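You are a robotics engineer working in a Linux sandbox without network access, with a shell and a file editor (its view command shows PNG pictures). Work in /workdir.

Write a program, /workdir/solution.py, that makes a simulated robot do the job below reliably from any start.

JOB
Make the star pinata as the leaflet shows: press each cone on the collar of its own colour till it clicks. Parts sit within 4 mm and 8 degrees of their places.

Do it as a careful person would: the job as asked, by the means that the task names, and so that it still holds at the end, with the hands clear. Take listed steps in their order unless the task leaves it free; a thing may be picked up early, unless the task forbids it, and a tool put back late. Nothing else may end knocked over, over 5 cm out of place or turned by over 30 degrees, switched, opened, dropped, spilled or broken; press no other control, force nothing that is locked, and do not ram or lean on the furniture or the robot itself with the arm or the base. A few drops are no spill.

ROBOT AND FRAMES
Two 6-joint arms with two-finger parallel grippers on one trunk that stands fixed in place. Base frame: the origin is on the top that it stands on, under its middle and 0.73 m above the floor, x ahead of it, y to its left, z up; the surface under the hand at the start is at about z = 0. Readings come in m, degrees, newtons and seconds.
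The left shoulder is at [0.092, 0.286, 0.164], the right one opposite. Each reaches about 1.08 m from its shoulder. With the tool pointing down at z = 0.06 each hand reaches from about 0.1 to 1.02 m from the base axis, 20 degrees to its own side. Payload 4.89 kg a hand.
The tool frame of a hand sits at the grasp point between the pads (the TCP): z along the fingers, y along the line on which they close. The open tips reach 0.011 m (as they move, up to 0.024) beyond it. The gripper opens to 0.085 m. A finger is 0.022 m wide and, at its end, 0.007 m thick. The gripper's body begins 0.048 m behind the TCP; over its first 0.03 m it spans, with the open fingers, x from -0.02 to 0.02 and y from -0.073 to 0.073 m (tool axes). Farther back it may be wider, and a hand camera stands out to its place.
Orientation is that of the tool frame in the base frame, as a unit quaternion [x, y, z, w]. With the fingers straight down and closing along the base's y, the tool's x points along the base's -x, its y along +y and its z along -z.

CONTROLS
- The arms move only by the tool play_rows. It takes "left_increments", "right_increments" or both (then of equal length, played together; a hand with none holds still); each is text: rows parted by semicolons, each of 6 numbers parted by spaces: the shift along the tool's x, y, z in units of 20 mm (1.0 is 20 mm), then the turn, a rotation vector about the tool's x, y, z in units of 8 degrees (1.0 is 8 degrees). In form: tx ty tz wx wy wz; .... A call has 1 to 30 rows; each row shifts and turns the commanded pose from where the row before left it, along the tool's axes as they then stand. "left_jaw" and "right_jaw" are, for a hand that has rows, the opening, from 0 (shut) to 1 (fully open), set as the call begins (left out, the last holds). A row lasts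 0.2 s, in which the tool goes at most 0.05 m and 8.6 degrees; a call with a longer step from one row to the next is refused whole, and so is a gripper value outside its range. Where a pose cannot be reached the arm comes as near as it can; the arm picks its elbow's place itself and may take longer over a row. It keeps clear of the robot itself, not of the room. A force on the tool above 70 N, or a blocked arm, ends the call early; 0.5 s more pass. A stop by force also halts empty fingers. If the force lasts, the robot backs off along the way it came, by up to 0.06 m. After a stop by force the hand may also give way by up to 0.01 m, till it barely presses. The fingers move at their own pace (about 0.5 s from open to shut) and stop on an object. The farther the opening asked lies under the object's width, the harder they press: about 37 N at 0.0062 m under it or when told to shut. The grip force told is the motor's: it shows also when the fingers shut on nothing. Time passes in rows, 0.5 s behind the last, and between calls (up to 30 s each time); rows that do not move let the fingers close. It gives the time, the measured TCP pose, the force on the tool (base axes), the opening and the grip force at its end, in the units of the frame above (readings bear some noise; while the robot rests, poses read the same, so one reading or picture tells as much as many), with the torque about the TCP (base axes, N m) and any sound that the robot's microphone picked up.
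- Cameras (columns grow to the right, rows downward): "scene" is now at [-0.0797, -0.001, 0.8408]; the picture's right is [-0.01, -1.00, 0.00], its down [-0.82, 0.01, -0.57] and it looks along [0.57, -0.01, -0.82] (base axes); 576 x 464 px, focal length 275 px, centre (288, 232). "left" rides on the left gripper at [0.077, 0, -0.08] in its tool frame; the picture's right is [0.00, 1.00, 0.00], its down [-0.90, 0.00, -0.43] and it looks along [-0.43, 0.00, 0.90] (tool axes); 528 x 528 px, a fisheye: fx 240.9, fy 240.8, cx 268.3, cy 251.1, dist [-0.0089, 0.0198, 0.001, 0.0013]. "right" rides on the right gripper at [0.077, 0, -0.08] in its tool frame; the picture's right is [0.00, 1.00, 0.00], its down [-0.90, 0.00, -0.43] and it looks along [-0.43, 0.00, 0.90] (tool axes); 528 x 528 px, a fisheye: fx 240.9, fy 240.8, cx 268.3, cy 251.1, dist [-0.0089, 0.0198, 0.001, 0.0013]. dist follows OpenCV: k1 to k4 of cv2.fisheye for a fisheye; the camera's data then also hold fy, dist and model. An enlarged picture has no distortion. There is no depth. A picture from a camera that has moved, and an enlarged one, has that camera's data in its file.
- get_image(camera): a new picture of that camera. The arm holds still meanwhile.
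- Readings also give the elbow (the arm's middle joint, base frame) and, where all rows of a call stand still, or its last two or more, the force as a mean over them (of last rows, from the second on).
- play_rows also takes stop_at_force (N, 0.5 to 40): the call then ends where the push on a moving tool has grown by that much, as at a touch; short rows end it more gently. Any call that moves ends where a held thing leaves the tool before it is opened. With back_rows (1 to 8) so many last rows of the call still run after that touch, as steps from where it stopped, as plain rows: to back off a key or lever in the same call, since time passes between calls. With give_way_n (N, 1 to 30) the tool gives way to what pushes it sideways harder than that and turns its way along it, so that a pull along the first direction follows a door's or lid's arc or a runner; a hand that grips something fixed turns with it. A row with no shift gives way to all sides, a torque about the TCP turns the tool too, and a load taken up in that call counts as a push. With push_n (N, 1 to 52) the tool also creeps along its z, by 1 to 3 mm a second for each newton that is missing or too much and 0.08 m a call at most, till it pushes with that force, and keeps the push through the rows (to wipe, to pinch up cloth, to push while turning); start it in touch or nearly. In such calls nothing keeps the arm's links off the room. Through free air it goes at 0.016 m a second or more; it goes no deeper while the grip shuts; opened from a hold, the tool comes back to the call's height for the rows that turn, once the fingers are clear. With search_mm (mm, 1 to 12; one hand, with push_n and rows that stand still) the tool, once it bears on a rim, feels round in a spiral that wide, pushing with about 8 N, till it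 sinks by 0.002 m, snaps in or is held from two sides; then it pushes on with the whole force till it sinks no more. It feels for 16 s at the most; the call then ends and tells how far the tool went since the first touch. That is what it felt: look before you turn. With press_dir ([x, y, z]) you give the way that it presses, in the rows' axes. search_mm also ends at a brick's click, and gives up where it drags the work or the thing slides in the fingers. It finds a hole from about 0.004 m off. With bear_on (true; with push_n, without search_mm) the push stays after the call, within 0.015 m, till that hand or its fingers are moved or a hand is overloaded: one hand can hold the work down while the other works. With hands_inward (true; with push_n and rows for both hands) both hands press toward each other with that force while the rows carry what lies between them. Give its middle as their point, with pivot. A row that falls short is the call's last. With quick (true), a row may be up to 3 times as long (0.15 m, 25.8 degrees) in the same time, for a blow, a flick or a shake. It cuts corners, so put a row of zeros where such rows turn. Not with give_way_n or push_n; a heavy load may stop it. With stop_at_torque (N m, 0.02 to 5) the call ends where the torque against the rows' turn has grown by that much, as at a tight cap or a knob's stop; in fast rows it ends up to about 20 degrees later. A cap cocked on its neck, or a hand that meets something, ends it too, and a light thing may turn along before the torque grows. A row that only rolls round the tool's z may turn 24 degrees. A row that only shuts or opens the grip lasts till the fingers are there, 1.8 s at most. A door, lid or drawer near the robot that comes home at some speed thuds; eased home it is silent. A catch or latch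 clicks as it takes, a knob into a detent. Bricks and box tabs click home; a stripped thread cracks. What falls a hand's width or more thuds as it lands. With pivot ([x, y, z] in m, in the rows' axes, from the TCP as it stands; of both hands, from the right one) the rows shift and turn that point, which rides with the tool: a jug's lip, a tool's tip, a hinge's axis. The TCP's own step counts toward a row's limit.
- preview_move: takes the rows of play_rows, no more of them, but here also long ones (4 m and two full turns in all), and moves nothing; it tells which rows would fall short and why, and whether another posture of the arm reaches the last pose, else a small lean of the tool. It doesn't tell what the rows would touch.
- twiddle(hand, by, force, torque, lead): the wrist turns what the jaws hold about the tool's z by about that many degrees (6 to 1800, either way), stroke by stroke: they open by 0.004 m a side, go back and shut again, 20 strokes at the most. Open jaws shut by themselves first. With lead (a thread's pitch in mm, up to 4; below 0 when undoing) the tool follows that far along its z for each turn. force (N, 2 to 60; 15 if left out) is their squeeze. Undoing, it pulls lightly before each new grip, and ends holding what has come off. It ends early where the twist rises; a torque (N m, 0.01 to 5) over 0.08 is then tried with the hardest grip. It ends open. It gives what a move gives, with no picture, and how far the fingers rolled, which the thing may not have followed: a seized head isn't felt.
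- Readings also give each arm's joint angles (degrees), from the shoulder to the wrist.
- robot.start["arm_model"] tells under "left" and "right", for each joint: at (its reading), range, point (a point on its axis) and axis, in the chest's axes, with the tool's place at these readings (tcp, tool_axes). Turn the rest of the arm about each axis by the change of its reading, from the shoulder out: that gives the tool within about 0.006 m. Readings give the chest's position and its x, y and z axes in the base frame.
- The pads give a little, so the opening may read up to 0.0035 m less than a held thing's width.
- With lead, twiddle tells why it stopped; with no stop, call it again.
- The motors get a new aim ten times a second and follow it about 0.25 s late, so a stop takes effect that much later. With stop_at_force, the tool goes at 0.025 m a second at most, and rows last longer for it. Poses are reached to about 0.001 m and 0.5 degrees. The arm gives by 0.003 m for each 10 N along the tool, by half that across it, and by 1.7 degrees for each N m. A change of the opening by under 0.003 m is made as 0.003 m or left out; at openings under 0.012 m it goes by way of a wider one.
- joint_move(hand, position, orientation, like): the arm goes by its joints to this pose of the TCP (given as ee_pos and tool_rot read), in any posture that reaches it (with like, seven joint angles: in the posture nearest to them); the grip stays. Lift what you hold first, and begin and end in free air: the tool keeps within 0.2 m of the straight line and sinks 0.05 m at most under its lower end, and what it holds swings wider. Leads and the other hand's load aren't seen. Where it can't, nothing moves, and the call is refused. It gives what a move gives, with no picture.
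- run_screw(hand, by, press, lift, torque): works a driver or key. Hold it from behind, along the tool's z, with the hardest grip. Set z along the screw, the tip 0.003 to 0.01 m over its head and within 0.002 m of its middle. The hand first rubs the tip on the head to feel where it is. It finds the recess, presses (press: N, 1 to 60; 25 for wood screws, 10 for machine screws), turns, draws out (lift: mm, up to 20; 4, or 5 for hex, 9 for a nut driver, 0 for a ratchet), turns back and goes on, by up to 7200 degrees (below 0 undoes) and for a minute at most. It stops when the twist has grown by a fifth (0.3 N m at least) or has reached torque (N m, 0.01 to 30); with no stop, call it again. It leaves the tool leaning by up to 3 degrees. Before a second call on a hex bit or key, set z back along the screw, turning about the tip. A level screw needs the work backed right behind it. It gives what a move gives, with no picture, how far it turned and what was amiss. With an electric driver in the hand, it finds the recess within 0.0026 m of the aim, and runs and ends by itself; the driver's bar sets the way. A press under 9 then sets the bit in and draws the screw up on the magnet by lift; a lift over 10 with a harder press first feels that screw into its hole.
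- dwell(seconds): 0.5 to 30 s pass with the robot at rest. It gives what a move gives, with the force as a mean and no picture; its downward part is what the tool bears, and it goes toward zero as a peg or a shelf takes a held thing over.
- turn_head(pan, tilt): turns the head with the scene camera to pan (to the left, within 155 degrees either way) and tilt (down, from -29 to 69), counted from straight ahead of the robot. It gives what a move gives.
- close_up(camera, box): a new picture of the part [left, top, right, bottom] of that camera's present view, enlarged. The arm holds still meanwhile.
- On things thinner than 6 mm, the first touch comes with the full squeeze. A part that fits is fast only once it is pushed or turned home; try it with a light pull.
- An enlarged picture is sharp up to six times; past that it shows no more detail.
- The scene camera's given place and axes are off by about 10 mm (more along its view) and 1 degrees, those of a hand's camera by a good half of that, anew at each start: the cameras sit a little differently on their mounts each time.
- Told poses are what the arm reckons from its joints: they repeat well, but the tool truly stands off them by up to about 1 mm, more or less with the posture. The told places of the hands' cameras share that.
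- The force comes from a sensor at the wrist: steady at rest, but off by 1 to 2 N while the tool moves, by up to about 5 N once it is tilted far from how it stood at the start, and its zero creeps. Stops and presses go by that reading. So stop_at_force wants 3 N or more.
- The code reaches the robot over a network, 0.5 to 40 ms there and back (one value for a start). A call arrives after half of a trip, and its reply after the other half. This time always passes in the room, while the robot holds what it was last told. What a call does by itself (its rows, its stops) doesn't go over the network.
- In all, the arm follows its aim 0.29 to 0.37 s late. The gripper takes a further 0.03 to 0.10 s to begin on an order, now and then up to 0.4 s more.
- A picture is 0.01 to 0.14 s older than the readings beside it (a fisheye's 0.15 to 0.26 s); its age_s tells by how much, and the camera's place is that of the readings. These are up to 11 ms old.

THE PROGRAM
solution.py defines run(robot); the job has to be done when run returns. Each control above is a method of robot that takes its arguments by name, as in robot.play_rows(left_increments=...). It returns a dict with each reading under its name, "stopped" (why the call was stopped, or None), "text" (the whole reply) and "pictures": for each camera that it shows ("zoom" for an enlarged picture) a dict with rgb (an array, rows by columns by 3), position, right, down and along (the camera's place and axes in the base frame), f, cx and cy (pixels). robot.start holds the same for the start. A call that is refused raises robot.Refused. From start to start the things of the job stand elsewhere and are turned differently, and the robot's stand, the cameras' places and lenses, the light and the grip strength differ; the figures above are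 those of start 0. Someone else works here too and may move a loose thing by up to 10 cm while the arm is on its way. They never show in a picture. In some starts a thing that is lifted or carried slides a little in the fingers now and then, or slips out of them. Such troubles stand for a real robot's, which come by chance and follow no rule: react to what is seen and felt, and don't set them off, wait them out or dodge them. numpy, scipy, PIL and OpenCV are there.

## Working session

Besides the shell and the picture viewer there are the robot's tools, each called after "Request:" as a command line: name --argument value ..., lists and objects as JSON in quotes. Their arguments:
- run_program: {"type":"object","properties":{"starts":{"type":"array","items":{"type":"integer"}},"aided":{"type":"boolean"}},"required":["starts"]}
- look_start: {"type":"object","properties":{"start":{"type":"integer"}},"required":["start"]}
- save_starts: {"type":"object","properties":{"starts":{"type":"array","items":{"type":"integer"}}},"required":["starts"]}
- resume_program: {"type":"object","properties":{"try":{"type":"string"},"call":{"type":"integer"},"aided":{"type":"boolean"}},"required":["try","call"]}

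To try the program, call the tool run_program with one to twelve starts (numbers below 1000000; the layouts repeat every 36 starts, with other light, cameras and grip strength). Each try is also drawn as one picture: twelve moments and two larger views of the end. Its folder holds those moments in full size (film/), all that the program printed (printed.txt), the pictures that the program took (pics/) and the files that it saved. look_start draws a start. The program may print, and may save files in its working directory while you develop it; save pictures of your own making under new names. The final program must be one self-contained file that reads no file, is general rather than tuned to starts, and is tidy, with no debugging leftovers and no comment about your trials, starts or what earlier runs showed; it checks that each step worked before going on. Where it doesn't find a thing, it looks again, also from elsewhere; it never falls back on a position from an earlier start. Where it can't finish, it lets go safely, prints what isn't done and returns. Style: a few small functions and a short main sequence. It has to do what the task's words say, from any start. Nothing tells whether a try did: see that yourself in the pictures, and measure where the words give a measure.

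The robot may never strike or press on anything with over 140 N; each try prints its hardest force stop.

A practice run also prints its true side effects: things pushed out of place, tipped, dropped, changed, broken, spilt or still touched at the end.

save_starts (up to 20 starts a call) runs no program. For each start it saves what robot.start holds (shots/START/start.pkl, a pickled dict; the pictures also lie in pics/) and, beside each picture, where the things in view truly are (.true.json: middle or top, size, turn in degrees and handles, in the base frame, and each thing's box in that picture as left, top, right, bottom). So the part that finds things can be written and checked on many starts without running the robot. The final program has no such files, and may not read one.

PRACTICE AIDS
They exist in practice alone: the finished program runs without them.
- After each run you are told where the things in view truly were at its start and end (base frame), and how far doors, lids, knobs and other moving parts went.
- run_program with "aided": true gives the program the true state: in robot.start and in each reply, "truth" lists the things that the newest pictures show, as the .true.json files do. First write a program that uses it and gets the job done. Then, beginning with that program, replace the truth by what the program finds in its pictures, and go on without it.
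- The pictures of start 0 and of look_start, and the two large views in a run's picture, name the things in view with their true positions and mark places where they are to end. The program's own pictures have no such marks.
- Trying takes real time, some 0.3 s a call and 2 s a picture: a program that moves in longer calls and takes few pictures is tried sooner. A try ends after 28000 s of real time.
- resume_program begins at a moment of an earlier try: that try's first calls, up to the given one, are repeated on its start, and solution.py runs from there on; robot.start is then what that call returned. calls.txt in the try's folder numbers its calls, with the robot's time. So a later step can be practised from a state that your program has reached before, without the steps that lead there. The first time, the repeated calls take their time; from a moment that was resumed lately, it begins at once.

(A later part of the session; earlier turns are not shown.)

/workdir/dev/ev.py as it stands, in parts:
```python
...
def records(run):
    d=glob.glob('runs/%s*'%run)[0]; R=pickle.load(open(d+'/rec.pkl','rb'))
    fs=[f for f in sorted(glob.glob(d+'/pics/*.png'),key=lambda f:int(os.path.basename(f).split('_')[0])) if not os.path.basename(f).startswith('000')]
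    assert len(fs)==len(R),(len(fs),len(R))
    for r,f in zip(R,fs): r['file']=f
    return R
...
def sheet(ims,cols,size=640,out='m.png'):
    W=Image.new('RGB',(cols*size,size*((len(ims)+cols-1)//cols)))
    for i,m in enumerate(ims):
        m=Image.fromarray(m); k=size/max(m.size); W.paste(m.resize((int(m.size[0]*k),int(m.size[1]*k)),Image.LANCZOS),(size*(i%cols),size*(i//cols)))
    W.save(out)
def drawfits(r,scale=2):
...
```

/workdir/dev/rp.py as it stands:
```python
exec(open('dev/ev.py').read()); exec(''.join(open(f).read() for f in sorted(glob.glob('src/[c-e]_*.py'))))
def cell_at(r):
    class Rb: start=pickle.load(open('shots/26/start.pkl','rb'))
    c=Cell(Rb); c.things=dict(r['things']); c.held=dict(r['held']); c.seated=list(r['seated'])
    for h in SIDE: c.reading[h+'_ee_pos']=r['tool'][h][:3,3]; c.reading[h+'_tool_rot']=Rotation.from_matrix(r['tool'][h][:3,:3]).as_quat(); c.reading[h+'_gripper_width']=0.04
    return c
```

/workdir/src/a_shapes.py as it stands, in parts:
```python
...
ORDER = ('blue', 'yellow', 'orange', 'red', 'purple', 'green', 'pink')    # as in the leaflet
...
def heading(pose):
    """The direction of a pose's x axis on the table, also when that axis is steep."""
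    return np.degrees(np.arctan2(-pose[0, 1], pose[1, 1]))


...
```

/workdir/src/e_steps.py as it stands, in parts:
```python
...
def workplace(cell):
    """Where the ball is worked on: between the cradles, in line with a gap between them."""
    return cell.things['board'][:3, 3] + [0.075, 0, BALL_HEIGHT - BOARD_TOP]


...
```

```bash
cd /workdir; for s in 1 2 5 19; do echo "== $s"; grep -E "leaflet" runs/018_start$s/debug.txt | grep -v TROUBLE | cut -c1-100 | uniq -f2 | head -14; done; echo == 9; grep -E "pink|put_aside" runs/018_start9/debug.txt | head -12 | cut -c1-130; echo == 17;  sed -n '/fit_cone pink/,$p' runs/018_start17/debug.txt | head -34 | cut -c1-130; echo == 22; sed -n '/fit_cone blue/,/TROUBLE/p' runs/018_start22/debug.txt | cut -c1-130
```

```text
== 1
    0   spot p0 get_ready leaflet [] (229,135,0) 4 err(8.0,17.0) yaw 0.5
   51   spot p9 get_ready leaflet [] (163,132,0) -7 err(-58.0,14.0) yaw -11.5
   51   spot p10 place_leaflet leaflet [] (163,132,0) -7 err(-58.0,14.0) yaw -11.5
   51 carry_leaflet #21
   85   spot p11 place_leaflet leaflet [] (190,-6,0) -2 
  608   spot p65 place_leaflet leaflet [] (193,-6,0) -2 
  608 carry_leaflet #318
  643   spot p66 place_leaflet leaflet [] (181,129,0) -10 err(5.0,-2.0) yaw -0.5
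  645   spot p67 place_leaflet leaflet [] (196,132,0) -12 err(8.0,-1.0) yaw 0.0
  645 carry_leaflet #333
  668   spot p68 place_leaflet leaflet [] (181,129,0) -10 err(4.0,-1.0) yaw -0.5
  670   spot p69 place_leaflet leaflet [] (196,129,0) -12 err(7.0,-3.0) yaw 0.0
  670 carry_leaflet #346
  694   spot p70 place_leaflet leaflet [] (184,129,0) -9 err(7.0,-1.0) yaw 1.0
== 2
    0   spot p0 get_ready leaflet [] (214,117,0) 3 err(-1.0,-2.0) yaw 0.0
   50   spot p9 get_ready leaflet [] (220,111,0) 2 err(5.0,-8.0) yaw -1.5
   50   spot p10 place_leaflet leaflet [] (220,111,0) 2 err(5.0,-8.0) yaw -1.5
   50 carry_leaflet #21
   84   spot p11 place_leaflet leaflet [] (190,3,0) -2 
  618   spot p61 place_leaflet leaflet [] (193,6,0) -2 
  618 carry_leaflet #316
  618   spot p62 place_leaflet leaflet [] (193,6,0) -2 
  618 carry_leaflet #317
  618   spot p63 place_leaflet leaflet [] (193,6,0) -2 
  618 carry_leaflet #318
  618   spot p64 place_leaflet leaflet [] (193,6,0) -2 
  618 carry_leaflet #319
== 5
    0   spot p0 get_ready leaflet [] (193,12,0) 3 
   52   spot p9 get_ready leaflet [] (199,249,0) 4 
   52   spot p10 place_leaflet leaflet [] (214,18,0) 3 
   52 carry_leaflet #21
   84   spot p11 place_leaflet leaflet [] (190,0,0) -0 
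  594   spot p64 place_leaflet leaflet [] (190,0,0) -0 
  594 carry_leaflet #319
  594   spot p65 place_leaflet leaflet [] (190,0,0) -0 
  594 carry_leaflet #320
  594   spot p66 place_leaflet leaflet [] (190,0,0) -0 
  594 carry_leaflet #321
  594   spot p67 place_leaflet leaflet [] (190,0,0) -0 
  594 carry_leaflet #322
== 19
    0   spot p0 get_ready leaflet [] (214,84,0) 12 err(12.0,1.0) yaw 1.0
   52   spot p11 get_ready leaflet [] (217,90,0) 9 err(8.0,2.0) yaw 0.0
   52   spot p12 place_leaflet leaflet [] (217,87,0) 9 err(8.0,-1.0) yaw 0.0
   52 carry_leaflet #23
   86   spot p13 place_leaflet leaflet [] (193,9,0) -0 
  622   spot p64 place_leaflet leaflet [] (193,9,0) -0 
  622 carry_leaflet #319
  622   spot p65 place_leaflet leaflet [] (193,9,0) -0 
  622 carry_leaflet #320
  622   spot p66 place_leaflet leaflet [] (193,9,0) -0 
  622 carry_leaflet #321
  622   spot p67 place_leaflet leaflet [] (193,9,0) -0 
  622 carry_leaflet #322
== 9
    0   spot p1 survey pink [0.67, 0.33] (543,98,33) -46 err(-5.1,-1.6,5.7) tilt 92.2/98
   84   spot p12 survey pink [0.58, 0.23] (546,90,33) -41 err(2.6,-4.2,6.8) tilt 92.2/99
   84 pick_up left pink #35
   92   spot p13 look_at pink [0.93, 0.4] (543,93,28) -41 err(-0.5,-0.8,1.0) tilt 97.2/99
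  100   fit p14 pick_up pink 0.90 moved (-1.0,-0.2,-1.9) (-0.0,-1.2,0.8) err(-1.7,-0.0,-1.4) tilt 95.9/98
  100 put_aside left #42
  581 fit_cone pink #300
  581 pick_up left pink #301
  587   spot p60 look_at pink [] None
  587   spot p61 look_at pink [] None
  587   spot p61 look_at pink [] None
  587   TROUBLE in pick_up the pink one is not in sight
== 17
  560 fit_cone pink #289
  560   spot p61 survey pink [0.5, 0.31] None
  560   spot p61 survey pink [0.5, 0.31, 0.5, 0.27] None
  560   spot p62 survey pink [0.25, 0.29] None
  560   spot p62 survey pink [0.25, 0.29, 0.25, 0.26] None
  560   spot p63 survey pink [] None
  560   spot p63 survey pink [0.13, 0.13] None
  560 pick_up left pink #293
  569   spot p65 look_at pink [0.96, 0.38] (446,437,14) 5 err(0.0,0.9,-4.3) tilt 96.3/98
  571   spot p66 look_at pink [0.97, 0.38] (445,437,14) 5 err(-0.3,0.8,-3.7) tilt 96.2/98
  571 grasp left #297
  578   width 0.036 31.9 off (1.7,0.6,4.8) F [ 1.5  0.6 12.7]
  580   fit p67 pick_up pink 0.97 moved (-0.2,0.8,-1.2) (0.0,-1.2,-1.0) err(-0.4,0.8,-4.7) tilt 95.6/98
  580 line_up left #302
  589   fit p68 line_up pink 0.90 moved (0.7,-1.0,2.6) (0.0,0.8,0.3) err(1.7,-2.3,0.9) tilt 0.4/2
  589   fit p69 line_up ball 0.58 moved (-1.3,0.9,2.0) (-0.1,-0.2,-0.3) err(0.1,0.1,-1.4) yaw -0.3
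  591 push_home left #307
  591    #308 stopped in row 10 (left hand): the force on the tool changed by as much as was asked {}
  595     push_home (609.6,-37.8,191.5) F [0.3 0.9 5.6] other [-0.6  0.6  0.3] w 0.0367 28.9
  596     push_home (609.6,-37.9,191.2) F [0.4 0.4 9.6] other [-0.8  1.   0.3] w 0.0367 29.0
  597     push_home (609.5,-38.1,190.6) F [ 1.2 -0.6 15.5] other [-0.7  0.7  0.3] w 0.0367 28.8
  598     push_home (609.6,-38.2,190.1) F [ 0.7 -2.1 18.4] other [-0.5  0.5  0.4] w 0.0367 28.9
  600     push_home (609.6,-38.4,190.0) F [ 0.7  0.4 22.5] other [-0.5  0.5  0.3] w 0.0367 28.9
  601     push_home (609.6,-38.4,189.8) F [ 0.1  0.2 29.1] other [-0.6  0.7  0.3] w 0.0367 28.9
  602     push_home (609.6,-38.4,189.6) F [ 0.3 -0.3 33.2] other [-0.6  0.9  0.5] w 0.0367 28.9
  604     push_home (609.5,-38.3,189.5) F [ 0.1  0.  38.6] other [-0.6  0.6  0.3] w 0.0367 29.0
  605     push_home (609.6,-38.6,189.2) F [ 0.4 -1.  42.9] other [-0.7  0.8  0.2] w 0.0367 28.7
  606     push_home (610.1,-38.7,188.6) F [ 1.  -1.3 45.8] other [-0.6  0.7  0.3] w 0.0372 29.1
  608     push_home (610.4,-38.7,188.0) F [ 3.7 -1.9 48.9] other [-0.4  0.8  0.4] w 0.0372 41.5
  609     push_home (610.4,-38.7,187.7) F [ 1.2 -0.7 53.9] other [-0.6  0.8  0.3] w 0.0372 41.9
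  610     push_home (610.4,-38.6,187.5) F [ 2.7 -1.9 57.5] other [-0.6  0.9  0.4] w 0.0372 41.7
  611     relax (612.0,-39.6,187.9) F [ 0.7  2.4 26.5] other [-0.7  0.7  0.3] w 0.0372 41.7
  613     relax (612.4,-39.7,188.2) F [ 1.6  0.7 11.1] other [-0.6  0.6  0.5] w 0.0372 41.8
  614     relax (612.8,-39.6,188.2) F [-1.5  1.8  6.7] other [-0.5  0.7  0.3] w 0.0372 41.8
== 22
   52 fit_cone blue #20
   52   spot p10 survey pink [0.89, 0.49] (402,358,33) -120 err(0.3,-3.1,5.2) tilt 92.0/98
   52 pick_up left pink #21
   63   spot p11 look_at pink [0.86, 0.34] (402,361,30) -119 err(-0.0,-0.2,1.3) tilt 98.1/98
   63 grasp left #24
   69   width 0.0369 20.8 off (0.6,-0.6,0.1) F [ 0.3 -0.2 -0.5]
   72   fit p12 pick_up pink 0.92 moved (1.8,0.4,-3.2) (0.0,-1.0,-0.2) err(-1.0,-1.5,-2.3) tilt 97.1/98
   72 put_aside left #29
   89 hold_ball right blue #34
   89 turn_ball right #34
   99   spot p13 look_at ball [0.83] (438,127,68) 38 err(1.5,-0.1,-0.2) yaw 0.5
   99 grasp right #37
  101    #39 stopped in row 6 (right hand): the force on the tool changed by as much as was asked {}
  103   TROUBLE in grasp the right hand met something
  117 fit_cone blue #43
  117   spot p14 survey pink [0.45, 0.34] None
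  117   spot p14 survey pink [0.45, 0.34, 0.44, 0.33] None
  117   spot p15 survey pink [0.82, 0.43] (607,476,17) 4 err(6.0,0.7,-1.9) tilt 92.3/98
  117 hold_ball right blue #45
  117 turn_ball right #45
  125   spot p16 look_at ball [0.86] (462,79,68) 39 err(0.7,0.2,-0.2) yaw -0.2
  125 grasp right #47
  132   width 0.0467 32.3 off (-0.1,-0.3,0.1) F [0.2 0.4 1. ]
  146   spot p17 look_at ball [0.85] (610,55,67) -30 err(1.3,0.8,-0.7) yaw 0.2
  146 grasp right #55
  153   width 0.0452 32.5 off (0.2,-0.1,0.4) F [-2.7 -0.2  0. ]
  153 pick_up left blue #58
  156   spot p18 look_at blue [0.85, 0.34] (476,336,36) 90 err(0.9,1.6,-0.9) tilt 90.8/90
  156 grasp left #60
  162   width 0.0361 19.6 off (0.3,-0.8,-0.5) F [-0.1 -0.8 -0.8]
  164   fit p19 pick_up blue 0.82 moved (-0.4,-0.4,-2.2) (-0.0,-0.8,1.1) err(0.3,0.3,-2.0) tilt 90.0/90
  164 line_up left #65
  169   fit p20 line_up blue 0.97 moved (0.2,-0.0,1.5) (0.0,-0.1,0.3) err(0.9,1.0,-1.1) tilt 90.4/90
  169   fit p20 line_up ball 0.91 moved (-2.1,3.0,0.3) (0.0,0.0,0.6) err(1.0,2.5,-0.5) yaw -0.2
  170   fit p21 line_up blue 0.95 moved (-0.5,0.2,0.1) (0.0,0.0,-0.2) err(0.2,0.9,-1.2) tilt 90.4/90
  170   fit p21 line_up ball 0.91 moved (-0.4,0.0,0.1) (0.0,0.0,-0.1) err(0.6,2.7,-0.4) yaw -0.3
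  172 push_home left #70
  176     push_home (608.6,190.6,67.9) F [-0.8  3.4 -1.9] other [-0.9 -2.5 -0.5] w 0.0369 21.5
  177     push_home (608.7,189.4,67.4) F [ 0.1  6.  -2.1] other [-0.9 -4.7 -0.4] w 0.0369 21.2
  178     push_home (608.5,188.1,67.7) F [ 0.6  9.9 -1.9] other [-1.1 -8.4 -0.6] w 0.0369 22.1
  180     push_home (608.9,186.9,67.3) F [-0.3 12.5 -1.9] other [ -1.9 -11.9   0.3] w 0.0369 21.6
  181     push_home (609.1,185.6,67.3) F [-0.2 16.5 -1.3] other [ -1.2 -14.7  -0.1] w 0.0369 21.4
  181    #77 None {'heard': 'snap'}
  182     push_home (609.1,184.2,67.2) F [-0.7 18.1 -2.1] other [ -1.2 -16.8  -0.2] w 0.0369 20.9
  184     relax (608.8,186.4,66.8) F [-1.3  8.8 -1.3] other [ -1.9 -10.3   0.3] w 0.0369 22.1
  185     relax (608.3,187.9,66.7) F [-0.9  4.6 -0.7] other [-0.2 -5.5 -0.2] w 0.0369 21.1
  186     relax (608.0,188.4,66.7) F [ 0.3  3.1 -1.3] other [-0.7 -4.7 -0.3] w 0.0369 21.3
  188     relax (608.1,188.8,66.9) F [ 0.5  1.5 -2. ] other [-1.  -3.3 -0.2] w 0.0369 22.3
  191 check_seat left blue #83
  191   fit p22 sits_right ball 0.71 moved (1.3,-2.3,-0.1) (0.4,0.4,0.3) err(0.7,0.0,-0.5) yaw -0.0
  191   fit p22 sits_right blue 0.57 moved (0.9,0.8,-0.0) (0.0,0.0,-0.9) err(-0.4,2.3,1.3) tilt 89.7/90
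  203 fit_cone yellow #88
  203   spot p23 survey pink [0.48, 0.33] None
  203   spot p23 survey pink [0.48, 0.33, 0.22, 0.2] None
  203 hold_ball right yellow #90
  203 turn_ball right #90
  209   spot p25 look_at ball [0.79] (610,56,67) -29 err(1.3,0.1,-1.0) yaw -0.3
  209 grasp right #92
  216   width 0.0467 33.8 off (-0.0,-0.4,0.5) F [-0.8 -1.6  1.5]
  228   spot p26 look_at ball [0.82] (614,56,67) 30 err(0.8,1.0,-1.0) yaw 0.3
  228 grasp right #100
  235   width 0.0452 32.7 off (-0.1,-0.1,0.2) F [-2.6 -1.1  0.7]
  235 pick_up left yellow #103
  238   spot p27 look_at yellow [0.76, 0.32] (657,336,35) 91 err(0.9,1.7,-0.9) tilt 90.6/90
  238 grasp left #105
  245   width 0.0353 19.4 off (-0.2,-0.1,-0.5) F [-1.  -0.8 -0.7]
  247   fit p28 pick_up yellow 0.77 moved (-0.8,0.4,-1.4) (-0.0,-1.1,0.2) err(0.4,1.2,-2.3) tilt 89.5/90
  247 line_up left #110
  250   fit p29 line_up yellow 0.89 moved (0.6,-0.6,2.3) (0.0,0.8,-0.2) err(0.5,1.5,-0.4) tilt 91.3/91
  250   fit p29 line_up ball 0.86 moved (1.2,4.4,0.3) (0.0,-0.0,0.0) err(-0.4,3.4,-0.7) yaw -0.7
  252   fit p30 line_up yellow 0.87 moved (-4.3,-0.0,3.3) (-0.0,2.1,0.3) err(1.1,1.4,0.1) tilt 92.7/93
  252   fit p30 line_up ball 0.91 moved (0.3,-0.1,0.1) (0.0,-0.0,0.1) err(0.9,3.5,-0.6) yaw -0.6
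  254   fit p31 line_up yellow 0.87 moved (-0.2,-0.0,-0.6) (0.0,0.3,0.1) err(0.3,0.8,-0.8) tilt 90.5/90
  254   fit p31 line_up ball 0.91 moved (0.1,-0.3,0.1) (0.0,-0.0,0.1) err(0.1,3.4,-0.5) yaw -0.5
  255 push_home left #117
  259     push_home (611.4,197.5,61.9) F [-0.4  2.5 -1.8] other [-1.2 -1.1  0.4] w 0.0334 14.1
  261     push_home (611.5,195.8,62.6) F [-0.7  6.1 -2.3] other [-1.9 -4.4  0.3] w 0.0331 13.7
  262     push_home (611.1,194.4,62.9) F [ 0.   9.1 -2. ] other [-2.1 -7.5 -0.4] w 0.0331 13.7
  263     push_home (611.7,193.0,63.2) F [-0.7 13.3 -1.9] other [ -1.6 -11.   -0.2] w 0.0331 13.8
  265     push_home (611.7,192.0,63.2) F [-0.1 16.6 -1.9] other [ -2.  -14.3   0. ] w 0.0331 14.2
  265    #124 None {'heard': 'snap'}
  266     push_home (612.4,190.2,63.0) F [-0.3 18.7  0. ] other [ -2.2 -16.3   0.4] w 0.0334 13.5
  267     relax (611.7,192.8,63.2) F [-0.1  8.3 -1.8] other [-2.  -9.7  1.4] w 0.0334 14.1
  268     relax (612.0,194.2,63.2) F [ 0.1  4.  -2.1] other [-2.2 -5.4  0.2] w 0.0334 14.1
  270     relax (611.9,194.9,63.1) F [-0.3  2.  -1.5] other [-0.1 -2.6  0.3] w 0.0334 14.1
  271     relax (611.9,195.3,63.1) F [ 0.   1.  -1.3] other [-0.7 -2.7  0.2] w 0.0334 13.5
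  275 check_seat left yellow #130
  275   fit p32 sits_right ball 0.65 moved (-2.3,-2.4,-0.2) (0.2,-0.2,0.6) err(-0.6,0.1,-0.7) yaw 0.1
  275   fit p32 sits_right yellow 0.49 moved (0.5,-1.5,-0.0) (0.0,0.1,2.0) err(-0.3,2.0,-0.2) tilt 90.3/90
  286 fit_cone orange #135
  286 hold_ball right orange #136
  286 turn_ball right #136
  293   spot p34 look_at ball [0.74] (613,57,67) 31 err(0.3,-0.3,-1.0) yaw -0.3
  293 grasp right #138
  299   width 0.0467 33.0 off (0.6,-0.2,0.6) F [-0.9  0.9  1. ]
  311   spot p35 look_at ball [0.78] (614,54,67) -90 err(1.3,0.8,-1.3) yaw 0.4
  311 grasp right #146
  318   width 0.0448 33.3 off (0.1,-0.1,0.6) F [-0.4  0.2  0.3]
  318 pick_up left orange #149
  320   spot p36 look_at orange [0.81, 0.35] (567,336,36) 92 err(1.2,1.3,-0.5) tilt 90.2/90
  320 grasp left #151
  327   width 0.0357 19.8 off (0.5,0.1,0.4) F [-0.2 -1.2 -1.7]
  329   fit p37 pick_up orange 0.79 moved (-0.3,-0.6,-1.8) (-0.0,0.8,0.8) err(0.1,1.0,-3.0) tilt 91.0/90
  329 line_up left #156
  333   fit p38 line_up orange 0.92 moved (-2.0,0.1,3.6) (0.0,0.3,-0.3) err(1.0,1.0,-0.7) tilt 90.4/91
  333   fit p38 line_up ball 0.82 moved (-4.2,-0.5,0.3) (0.0,0.0,0.2) err(-0.3,2.9,-1.0) yaw -0.4
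  334   fit p39 line_up orange 0.90 moved (-0.2,-0.1,0.3) (0.0,1.5,0.4) err(0.2,1.5,-0.3) tilt 91.4/90
  334   fit p39 line_up ball 0.73 moved (-0.0,-0.3,0.0) (0.0,0.0,-0.1) err(-0.6,2.9,-1.0) yaw -0.5
  336 push_home left #161
  340     push_home (611.6,192.8,64.1) F [-0.3  2.1 -1.1] other [-1.7 -1.2  1. ] w 0.035 17.5
  342     push_home (611.6,191.4,65.0) F [ 0.6  5.5 -1.1] other [-1.5 -4.2  0. ] w 0.035 17.7
  343     push_home (612.1,190.0,65.0) F [ 0.4  8.6 -0.4] other [-1.8 -7.4 -0.1] w 0.035 17.8
  344     push_home (612.2,189.1,65.3) F [ 0.  12.8 -1.6] other [ -2.1 -11.4   0. ] w 0.035 17.2
  344    #167 None {'heard': 'snap'}
  346     push_home (612.7,187.0,65.1) F [ 0.  16.8 -0.5] other [ -2.1 -14.8  -0.1] w 0.035 17.9
  347     relax (612.5,189.1,65.3) F [ 0.3  7.2 -1.9] other [-2.5 -7.1 -0.2] w 0.035 17.9
  348     relax (612.7,190.7,65.3) F [ 0.2  2.7 -1.3] other [-1.6 -3.   0. ] w 0.035 17.1
  350     relax (612.8,191.2,65.3) F [-0.9  1.8 -0.9] other [-1.8 -2.7  0. ] w 0.035 17.8
  353 check_seat left orange #172
  353   fit p40 sits_right ball 0.57 moved (2.4,1.3,1.0) (0.1,0.2,0.1) err(1.8,0.5,-0.0) yaw -0.5
  353   fit p40 sits_right orange 0.63 moved (0.9,-0.5,0.0) (-0.0,0.0,0.4) err(2.8,1.8,1.2) tilt 89.9/90
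  365 fit_cone red #177
  365 hold_ball left red #178
  369   spot p42 look_at ball [0.64] (614,56,68) -89 err(1.3,0.7,-0.3) yaw -0.4
  369 grasp left #180
  375   width 0.0445 26.2 off (-0.1,0.6,0.4) F [-0.9 -1.  -0.5]
  375 pick_up right red #183
  378   spot p43 look_at red [0.93, 0.37] (565,-230,35) -88 err(1.3,0.7,-1.1) tilt 91.9/90
  378 grasp right #185
  385   width 0.0369 21.0 off (0.7,-0.0,-0.5) F [-1.   1.   0.2]
  388   fit p44 pick_up red 0.97 moved (0.1,1.1,-1.9) (0.0,-1.7,-2.1) err(0.8,0.8,-2.3) tilt 90.2/90
  388 line_up right #190
  391   fit p45 line_up red 0.97 moved (0.1,0.6,2.0) (-0.0,-0.7,0.3) err(1.7,0.0,-1.0) tilt 89.4/90
  391   fit p45 line_up ball 0.86 moved (1.6,0.2,0.1) (0.0,-0.0,-0.1) err(0.6,-0.9,-0.1) yaw 0.6
  392 push_home right #193
  397     push_home (614.5,-78.9,68.3) F [-1.  -2.6 -0.5] other [-0.3  0.5 -1. ] w 0.0372 22.9
  398     push_home (614.9,-77.6,67.6) F [-1.3 -6.  -0.2] other [-1.   3.9 -1.2] w 0.0372 23.2
  399     push_home (614.8,-76.2,68.0) F [-1.2 -9.5 -0.8] other [-1.   8.1 -1.5] w 0.0372 22.4
  400     push_home (614.9,-75.2,67.8) F [ -1.2 -13.5  -0.1] other [-0.4 12.4 -1. ] w 0.0372 22.5
  400    #199 None {'heard': 'snap'}
  402     push_home (615.0,-73.2,67.5) F [ -2.1 -16.1  -2.1] other [-1.4 16.  -0.8] w 0.0372 22.7
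  403     relax (615.1,-75.5,67.1) F [-1.6 -7.7  0.2] other [-0.5  9.1 -1.3] w 0.0372 23.1
  404     relax (614.6,-76.5,67.2) F [-1.2 -3.6  0.7] other [-0.9  5.1 -1. ] w 0.0372 22.4
  406     relax (614.6,-77.0,67.3) F [-1.4 -2.  -2.1] other [-0.5  2.9 -1.1] w 0.0372 22.6
  407     relax (614.6,-77.3,67.1) F [-1.5 -1.1 -0.7] other [-0.9  1.8 -1.4] w 0.0372 22.9
  411 check_seat right red #205
  411   fit p46 sits_right ball 0.70 moved (-1.4,-0.5,-1.1) (0.1,-0.6,0.1) err(1.0,0.5,-1.2) yaw 0.6
  411   fit p46 sits_right red 0.67 moved (0.5,0.3,-0.1) (0.0,0.1,-1.2) err(1.7,-0.4,0.8) tilt 89.7/90
  422 fit_cone purple #210
  422 hold_ball left purple #211
  422 turn_ball left #211
  431   spot p48 look_at ball [0.61] (613,54,65) -90 err(-0.5,-1.3,-3.3) yaw 0.3
  431 grasp left #214
  437   width 0.0471 33.8 off (-0.0,-0.2,1.2) F [-2.5  0.5  1.5]
  450   spot p49 look_at ball [0.57] (612,55,65) -30 err(-0.2,-0.6,-2.5) yaw -0.1
  450 grasp left #222
  457   width 0.0448 30.0 off (-0.3,-0.2,0.4) F [-0.7 -0.7  0.2]
  457 pick_up right purple #225
  460   spot p50 look_at purple [0.93, 0.43] (475,-230,35) -88 err(1.1,0.9,-1.2) tilt 91.6/90
  460 grasp right #227
  466   width 0.0369 26.3 off (0.3,0.5,1.1) F [-1.4  0.7  0.2]
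  469   fit p51 pick_up purple 0.97 moved (-0.9,1.3,-1.8) (-0.0,-1.9,-1.5) err(0.8,0.4,-2.9) tilt 89.6/90
  469 line_up right #232
  472   fit p52 line_up purple 0.92 moved (0.4,-0.1,1.9) (0.0,-0.1,0.3) err(1.2,0.2,-1.3) tilt 90.0/90
  472   fit p52 line_up ball 0.95 moved (2.2,-1.4,0.2) (-0.0,-0.0,0.3) err(1.1,-1.9,-2.4) yaw 0.3
  474 push_home right #235
  478     push_home (612.2,-79.4,69.5) F [-1.  -2.6 -0.8] other [-1.   0.3 -0.4] w 0.0376 28.2
  479     push_home (612.2,-77.9,69.4) F [-1.1 -7.4 -0.6] other [-1.2  5.  -0.3] w 0.0376 28.1
  481     push_home (612.5,-76.7,69.0) F [ -0.8 -10.4  -0.8] other [-1.   7.8  0.2] w 0.0376 28.2
  482     push_home (612.5,-75.4,69.1) F [ -0.9 -13.7  -1.1] other [-0.3 12.5  0.5] w 0.0376 28.5
  482    #241 None {'heard': 'snap'}
  483     push_home (612.3,-73.7,68.8) F [ -1.6 -15.6  -0.9] other [-0.4 15.3 -0.7] w 0.0376 27.8
  485     relax (612.0,-75.6,68.7) F [-0.9 -7.6 -2.6] other [-1.   8.9 -0.4] w 0.0376 28.0
  486     relax (612.0,-76.8,68.9) F [-1.5 -3.  -0.9] other [-1.1  5.2 -0.2] w 0.0376 28.2
  487     relax (612.1,-77.3,68.9) F [-1.3 -1.8 -1.1] other [-0.4  3.9 -0.4] w 0.0376 28.1
  491 check_seat right purple #246
  491   fit p53 sits_right ball 0.68 moved (-2.4,2.6,0.8) (-0.2,-0.1,0.1) err(1.3,1.6,-1.6) yaw 0.3
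  491   fit p53 sits_right purple 0.93 moved (0.9,-0.2,-0.1) (-0.0,0.1,-0.2) err(0.9,0.3,0.4) tilt 89.6/90
  502 fit_cone green #251
  502   spot p54 survey pink [0.43, 0.31] None
  502 hold_ball left green #252
  502 turn_ball left #252
  510   spot p55 look_at ball [0.59] (612,54,64) -30 err(1.3,-1.0,-4.1) yaw 0.1
  510 grasp left #254
  516   width 0.0475 33.6 off (0.3,-0.3,0.8) F [ 0.1 -0.8  1. ]
  528   spot p56 look_at ball [0.49] None
  528   spot p57 look_at ball [0.46] None
  528   spot p57 look_at ball [0.46, 0.5] (614,51,67) 30 err(1.5,-0.1,-0.9) yaw 0.2
  532   spot p58 look_at ball [0.54] (613,50,65) 30 err(1.0,-1.0,-3.2) yaw 0.2
  532 grasp left #265
  539   width 0.0445 26.9 off (-0.3,0.0,0.3) F [-1.6 -0.9 -0.2]
  539 pick_up right green #268
  542   spot p59 look_at green [0.93, 0.43] (655,-230,31) -88 err(0.9,0.7,-4.8) tilt 89.8/90
  542 grasp right #270
  549   width 0.0357 19.8 off (0.4,-1.1,3.7) F [-1.3 -2.5  6.8]
  551   fit p60 pick_up green 1.00 moved (0.3,1.3,2.5) (0.0,0.2,-1.0) err(1.2,0.6,-3.3) tilt 90.0/90
  551 line_up right #275
  554   fit p61 line_up green 1.00 moved (-0.3,0.2,1.4) (-0.0,0.6,0.2) err(1.1,0.3,-1.2) tilt 90.6/90
  554   fit p61 line_up ball 0.91 moved (-0.5,-1.4,0.2) (-0.0,0.0,0.3) err(1.3,-1.5,-3.0) yaw 0.6
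  556 push_home right #278
  560     push_home (613.5,-84.8,64.7) F [-1.  -2.8 -0.4] other [-1.6 -0.1 -0.1] w 0.0361 21.2
  561     push_home (613.8,-83.2,65.4) F [-2.  -6.6 -0.7] other [-1.3  3.8 -0.5] w 0.0361 21.0
  563     push_home (613.9,-81.8,65.2) F [ -1.9 -11.3  -0.3] other [-1.4  8.7 -0.8] w 0.0361 20.6
  564     push_home (614.3,-80.5,65.6) F [ -1.7 -14.1  -0.2] other [-1.  11.6 -1. ] w 0.0361 20.7
  565     push_home (614.5,-79.1,65.6) F [ -1.8 -17.9  -0.1] other [-0.9 15.2 -0.8] w 0.0361 20.8
  565    #285 None {'heard': 'snap'}
  567     push_home (614.5,-77.5,65.9) F [ -1.9 -20.    0.2] other [-0.7 17.8 -1.5] w 0.0361 20.9
  568     relax (614.1,-79.6,65.4) F [-1.1 -9.3  1. ] other [-1.7 11.8 -1. ] w 0.0361 21.3
  569     relax (614.3,-81.5,65.6) F [-1.4 -4.3 -0.2] other [-1.2  6.2 -0.7] w 0.0361 21.3
  571     relax (613.5,-82.3,65.5) F [-0.8 -1.9 -0.5] other [-1.3  4.1 -1.5] w 0.0361 21.0
  574 check_seat right green #290
  574   fit p62 sits_right ball 0.59 moved (1.8,3.2,-0.4) (-0.4,-0.3,0.0) err(1.2,1.2,-3.5) yaw 0.6
  574   fit p62 sits_right green 0.97 moved (1.2,-0.4,-0.1) (0.0,0.1,-0.2) err(1.2,-0.4,-1.8) tilt 89.8/90
  586 fit_cone pink #295
  586   spot p63 survey pink [0.47, 0.36] None
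  586   spot p63 survey pink [0.47, 0.36, 0.19, 0.2] None
  586   spot p64 survey pink [0.5, 0.39] None
  586   spot p64 survey pink [0.5, 0.39, 0.5, 0.39] None
  586   spot p65 survey pink [] None
  586   spot p65 survey pink [] None
  586 pick_up left pink #299
  595   spot p67 look_at pink [0.96, 0.35] (603,475,19) 6 err(1.8,0.1,-0.1) tilt 98.3/98
  597   spot p68 look_at pink [0.97, 0.34] (603,475,19) 7 err(2.3,0.3,-0.2) tilt 97.0/98
  597 grasp left #303
  603   width 0.0369 28.7 off (0.5,-0.2,-0.3) F [-2.   0.3  2.4]
  606   fit p69 pick_up pink 0.89 moved (0.4,-0.1,-7.2) (0.0,10.9,0.3) err(1.1,-0.1,-3.0) tilt 107.9/109
  606 line_up left #308
  614   fit p70 line_up pink 0.97 moved (-0.3,0.0,1.3) (-0.0,0.9,0.0) err(2.0,-0.3,1.8) tilt 1.1/2
  614   fit p71 line_up ball 0.45 moved (-3.0,-2.8,2.0) (0.2,0.1,0.5) err(2.7,-3.0,-1.6) yaw 0.8
  616   fit p72 line_up pink 0.97 moved (-0.1,-0.2,0.0) (-0.0,-0.1,-0.0) err(2.0,-0.8,2.1) tilt 0.3/1
  616   fit p73 line_up ball 0.56 moved (-0.1,-0.0,0.5) (0.2,-0.1,0.1) err(2.6,-3.0,-1.0) yaw 0.9
  618 push_home left #316
  618    #317 stopped in row 11 (left hand): the force on the tool changed by as much as was asked {}
  622     push_home (603.9,51.4,186.1) F [-0.1  2.7  2.6] other [-1.3  0.5  0. ] w 0.0372 23.6
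  623     push_home (603.4,51.8,185.6) F [-2.2  2.5  7.4] other [-1.2  0.8  0.2] w 0.0372 23.0
  624     push_home (603.1,52.1,185.1) F [ 0.1  1.4 12.1] other [-1.1  0.5  0. ] w 0.0372 22.8
  624    #321 None {'heard': 'snap'}
  626     push_home (602.8,52.4,184.6) F [-2.6  4.8 14.9] other [-1.3  0.8  0.1] w 0.0372 22.9
  627     relax (602.9,52.5,184.7) F [1.2 1.2 4.8] other [-1.   0.8  0.1] w 0.0372 22.8
  628     relax (602.8,52.7,184.8) F [ 0.5 -1.9  0.7] other [-1.   0.8  0. ] w 0.0372 22.9
  630     relax (603.3,52.7,185.0) F [-1.5 -0.6 -1.7] other [-1.   0.8  0.1] w 0.0372 22.9
  633 check_seat left pink #326
  633   fit p74 sits_right ball 0.70 moved (0.2,2.7,1.1) (-0.4,-0.4,-0.1) err(1.4,-0.7,0.1) yaw -0.2
  633   fit p74 sits_right pink 0.84 moved (0.6,0.0,-0.1) (0.0,0.1,1.2) err(0.5,-0.8,1.6) tilt 1.0/0
  642   spot p75 place_leaflet leaflet [] (211,3,0) -0 
  642 END calls 330 pictures 76 real 745
```

```bash
cd /workdir && sed -n '/fit_cone pink/,$p' runs/018_start17/debug.txt | awk '/push_home left/{n=0} /     push_home/{n++; if(n==1||n==6)print; next} /line_up pink|line_up ball/{print}' | cut -c1-112 | sed -n '3,30p'; grep -E "pink|put_aside" runs/018_start17/debug.txt | head -8 | cut -c1-130; python3 - <<'E'
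exec(open('dev/ev.py').read())
R=records('018_start9'); Q=records('018_start17')
for i,r in enumerate(R):
    t=r['truth'].get('pink')
    if t and i>13: print(i,r['who'],t['centre'],end='; ')
raw=lambda r:np.array(Image.open(r['file']).convert('RGB'))
sheet([raw(R[17]),raw(R[59]),drawfits(Q[68]),drawfits(Q[70]),drawfits(Q[61]),drawfits(Q[69])],3,560)
E
```

```text
  595     push_home (609.6,-37.8,191.5) F [0.3 0.9 5.6] other [-0.6  0.6  0.3] w 0.0367 28.9
  601     push_home (609.6,-38.4,189.8) F [ 0.1  0.2 29.1] other [-0.6  0.7  0.3] w 0.0367 28.9
  620   fit p70 line_up pink 0.89 moved (1.6,0.4,-0.9) (-0.0,0.9,1.2) err(1.9,-2.6,0.3) tilt 1.5/4
  620   fit p71 line_up ball 0.54 moved (0.0,0.1,0.2) (-0.1,-0.2,-0.6) err(0.1,0.2,-1.2) yaw 0.1
  627   fit p72 line_up pink 0.92 moved (-0.6,0.1,1.9) (-0.0,-2.1,0.1) err(1.2,-1.8,0.6) tilt 2.5/1
  627   fit p73 line_up ball 0.56 moved (0.3,0.0,0.1) (0.0,-0.1,0.1) err(0.3,0.4,-1.2) yaw 0.2
  632     push_home (609.3,-39.1,189.5) F [0.2 0.1 5.4] other [-0.6  0.6  0.4] w 0.0372 41.0
  639     push_home (609.0,-39.2,188.6) F [-0.4  1.8 29.8] other [-0.6  0.5  0.5] w 0.0372 41.1
  699   fit p79 line_up pink 0.92 moved (-1.8,-0.6,3.0) (0.0,2.1,0.9) err(2.0,-2.5,0.8) tilt 2.4/4
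  699   fit p80 line_up ball 0.55 moved (0.2,-0.2,0.4) (-0.1,-0.2,-0.3) err(0.4,0.1,-1.1) yaw -0.5
  704     push_home (609.0,-37.2,196.4) F [0.  0.  5.9] other [-0.4  0.7  0.5] w 0.0353 26.0
  711     push_home (609.4,-38.9,193.2) F [ 2.6 -1.2 25.9] other [-0.3  0.6  0.4] w 0.0353 25.8
  732   fit p81 line_up pink 0.91 moved (5.1,-0.0,1.4) (-0.0,-0.5,-0.3) err(0.9,-1.4,0.5) tilt 0.9/1
  732   fit p82 line_up ball 0.52 moved (0.1,0.2,0.1) (0.0,-0.3,-0.6) err(0.3,0.3,-1.0) yaw -0.1
  734   fit p83 line_up pink 0.85 moved (-0.1,0.3,0.2) (0.0,0.7,0.0) err(1.8,-1.2,0.4) tilt 0.6/1
  734   fit p84 line_up ball 0.54 moved (-0.1,-0.1,0.1) (0.1,-0.1,0.1) err(0.3,0.1,-0.9) yaw -0.1
  740     push_home (610.0,-39.6,187.9) F [1.5 0.1 4.4] other [-0.5  0.7  0.6] w 0.0372 41.1
  746     push_home (609.5,-40.2,187.1) F [-0.1  1.  30.9] other [-0.6  0.9  0.3] w 0.0372 40.9
  762   fit p85 line_up pink 0.85 moved (0.1,-0.3,0.1) (0.0,-0.0,0.3) err(1.0,-1.9,0.6) tilt 0.3/1
  762   fit p86 line_up ball 0.53 moved (-0.4,-0.1,0.1) (-0.0,0.0,-0.9) err(0.0,-0.1,-0.8) yaw 0.1
  768     push_home (609.5,-40.1,187.9) F [0.8 0.2 5.2] other [-0.3  0.7  0.4] w 0.0372 40.5
  774     push_home (609.5,-40.3,187.1) F [ 0.7 -0.6 30.6] other [-0.3  0.8  0.6] w 0.0372 40.6
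  833   fit p91 line_up pink 0.95 moved (0.8,-0.9,2.4) (-0.0,-0.1,-0.1) err(1.9,-3.0,1.1) tilt 0.3/2
  833   fit p92 line_up ball 0.57 moved (0.5,-0.2,0.0) (-0.0,-0.1,-0.1) err(0.2,-0.2,-1.1) yaw -0.7
  840   fit p93 line_up pink 0.97 moved (-0.6,0.2,1.5) (-0.0,-3.0,0.1) err(1.8,-2.8,0.0) tilt 2.5/1
  840   fit p94 line_up ball 0.59 moved (-0.0,0.1,-0.1) (-0.0,-0.1,-0.0) err(0.1,-0.1,-1.2) yaw -0.8
  845     push_home (608.3,-36.3,195.0) F [ 0.6 -0.5  5.4] other [-0.6  0.7  0.5] w 0.0367 34.9
  852     push_home (609.4,-38.4,191.3) F [ 2.4 -3.6 23.5] other [-0.5  0.6  0.5] w 0.0367 33.7
    0   spot p1 survey pink [0.67, 0.46] (576,-5,33) 104 err(-5.3,0.1,5.4) tilt 92.0/98
   52   spot p10 survey pink [0.61, 0.45] (577,-2,33) 103 err(-4.4,3.5,5.3) tilt 92.0/98
   52 pick_up left pink #21
   63   spot p11 look_at pink [0.95, 1.0] (582,-21,46) -81 err(4.3,-36.2,18.1) tilt 92.6/98
   66   spot p12 look_at pink [1.0, 0.43] (581,-2,29) 101 err(-0.2,2.7,0.3) tilt 97.3/98
   70   spot p13 look_at pink [0.95, 0.45] (581,-3,29) 101 err(0.3,1.8,1.6) tilt 94.9/98
   80   fit p14 pick_up pink 0.48 moved (1.3,-0.9,-1.4) (0.0,-3.4,1.6) err(0.4,3.0,0.7) tilt 91.2/98
   80 put_aside left #33
14 pick_up [0.551, 0.087, 0.079]; 15 look_at [0.622, 0.389, 0.017]; 16 look_at [0.622, 0.389, 0.017]; 17 look_at [0.622, 0.389, 0.017]; 18 pick_up [0.622, 0.389, 0.017]; 19 line_up [0.622, 0.389, 0.017]; 20 sits_right [0.622, 0.389, 0.017]; 21 survey [0.622, 0.389, 0.017]; 22 look_at [0.622, 0.389, 0.017]; 23 look_at [0.622, 0.389, 0.017]; 24 look_at [0.622, 0.389, 0.017]; 25 pick_up [0.622, 0.389, 0.017]; 26 line_up [0.622, 0.389, 0.017]; 27 line_up [0.622, 0.389, 0.017]; 28 sits_right [0.622, 0.389, 0.017]; 29 survey [0.622, 0.389, 0.017]; 30 look_at [0.622, 0.389, 0.017]; 31 look_at [0.622, 0.389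, 0.017]; 32 look_at [0.622, 0.389, 0.017]; 33 pick_up [0.622, 0.389, 0.017]; 34 line_up [0.622, 0.389, 0.017]; 35 line_up [0.622, 0.389, 0.017]; 36 sits_right [0.622, 0.389, 0.017]; 37 survey [0.622, 0.389, 0.017]; 38 look_at [0.622, 0.389, 0.017]; 39 look_at [0.622, 0.389, 0.017]; 40 pick_up [0.622, 0.389, 0.017]; 41 line_up [0.622, 0.389, 0.017]; 42 sits_right [0.622, 0.389, 0.017]; 43 survey [0.622, 0.389, 0.017]; 44 look_at [0.622, 0.389, 0.017]; 45 look_at [0.622, 0.389, 0.017]; 46 look_at [0.622, 0.389, 0.017]; 47 look_at [0.622, 0.389, 0.017]; 48 look_at [0.622, 0.389, 0.017]; 49 pick_up [0.622, 0.389, 0.017]; 50 line_up [0.622, 0.389, 0.017]; 51 sits_right [0.622, 0.389, 0.017]; 52 survey [0.622, 0.389, 0.017]; 53 look_at [0.622, 0.389, 0.017]; 54 look_at [0.622, 0.389, 0.017]; 55 look_at [0.622, 0.389, 0.017]; 56 pick_up [0.622, 0.389, 0.017]; 57 line_up [0.622, 0.389, 0.017]; 58 sits_right [0.622, 0.389, 0.017]; 59 survey [0.622, 0.389, 0.017]; 60 look_at [0.82, 0.375, -0.702]; 61 look_at [0.829, 0.38, -0.703]; 62 survey [0.877, 0.453, -0.712]; 63 survey [0.877, 0.453, -0.712]; 64 survey [0.877, 0.453, -0.712]; 
```

View /workdir/m.png

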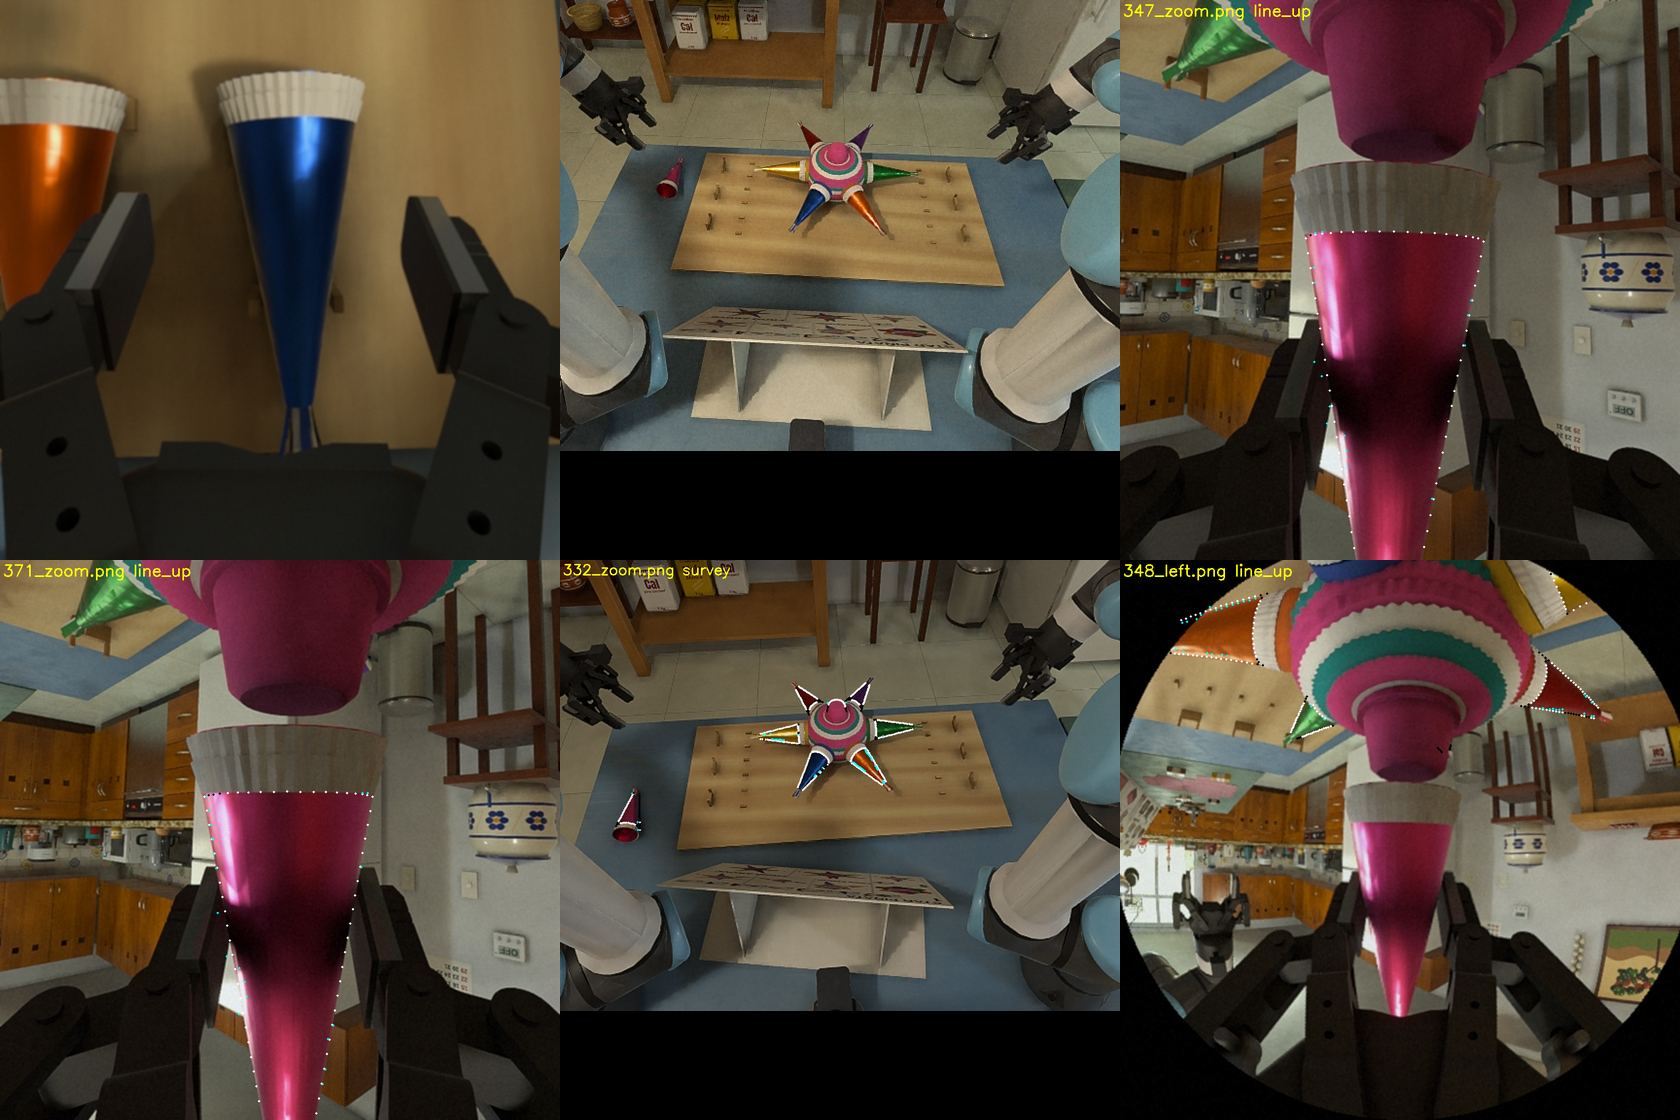

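```bash
cd /workdir && ls runs/018_start9/film runs/018_start17/film | tr '\n' ' '; sed -n '299,305p' runs/018_start9/calls.txt; cat > /tmp/t.py <<'E'
exec(open('dev/rp.py').read())
R=records('018_start9'); r=R[59]; c=cell_at(r); c.things=dict(R[60]['things'])
print('pink',c.things['pink'][:3,3].round(3),heading(c.things['pink']),'tool',r['tool']['left'][:3,3].round(3),R[60]['tool']['left'][:3,3].round(3),heading(r['tool']['left']),heading(R[60]['tool']['left']))
print(r['truth']['pink'])
for s in (1,2,3,5,7,10,17,19,22,24,35):
    R=records('018_start%d'%s); last={}; ev=[]
    for i,r in enumerate(R):
        for n,t in r['truth'].items():
            if n in ORDER+('ball',) and n in last and n not in r['seated'] and n not in [h[0] for h in r['held'].values()]:
                d=np.array(t['centre'])-last[n][0]
                if norm(d)>0.02 and not last[n][2] and (n!='ball' or norm(np.array(t['centre'])[:2]-workplace(cell_at(r))[:2])>0.015): ev.append((n,i,r['who'],last[n][0].tolist(),t['centre']))
            last[n]=(np.array(t['centre']),i,n in [h[0] for h in r['held'].values()])
    print(s,ev)
E
python3 /tmp/t.py
```

```text
runs/018_start17/film: 00_0s.png 01_35s.png 02_72s.png 03_132s.png 04_185s.png 05_267s.png 06_373s.png 07_509s.png 08_662s.png 09_820s.png 10_958s.png 11_1014s.png  runs/018_start9/film: 00_0s.png 01_34s.png 02_66s.png 03_106s.png 04_151s.png 05_212s.png 06_265s.png 07_366s.png 08_510s.png 09_599s.png 10_609s.png 11_643s.png 299 577.8 s play_rows
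300 581.3 s play_rows
301 581.3 s close_up
302 586.6 s play_rows
303 586.6 s close_up
304 586.7 s get_image
305 589.3 s play_rows
pink [0.624 0.387 0.017] -1.0587923530414567 tool [0.538 0.379 0.26 ] [0.624 0.387 0.086] 90.27698265675026 -0.943911683446226
{'name': 'pink cone', 'centre': [0.622, 0.389, 0.017], 'size': [0.055, 0.055, 0.131], 'yaw': -70.0, 'tilt': 99, 'foot_top_z': [-0.028, 0.063]}
1 []
2 []
3 []
5 []
7 [('red', 38, 'look_at', [0.564, -0.241, 0.036], [0.557, -0.156, 0.026])]
10 [('orange', 32, 'look_at', [0.564, 0.345, 0.036], [0.561, 0.314, 0.032])]
17 [('pink', 75, 'look_at', [0.616, 0.39, 0.017], [0.67, 0.404, 0.017])]
19 []
22 [('ball', 14, 'survey', [0.437, 0.127, 0.068], [0.461, 0.079, 0.068])]
24 []
35 []
```

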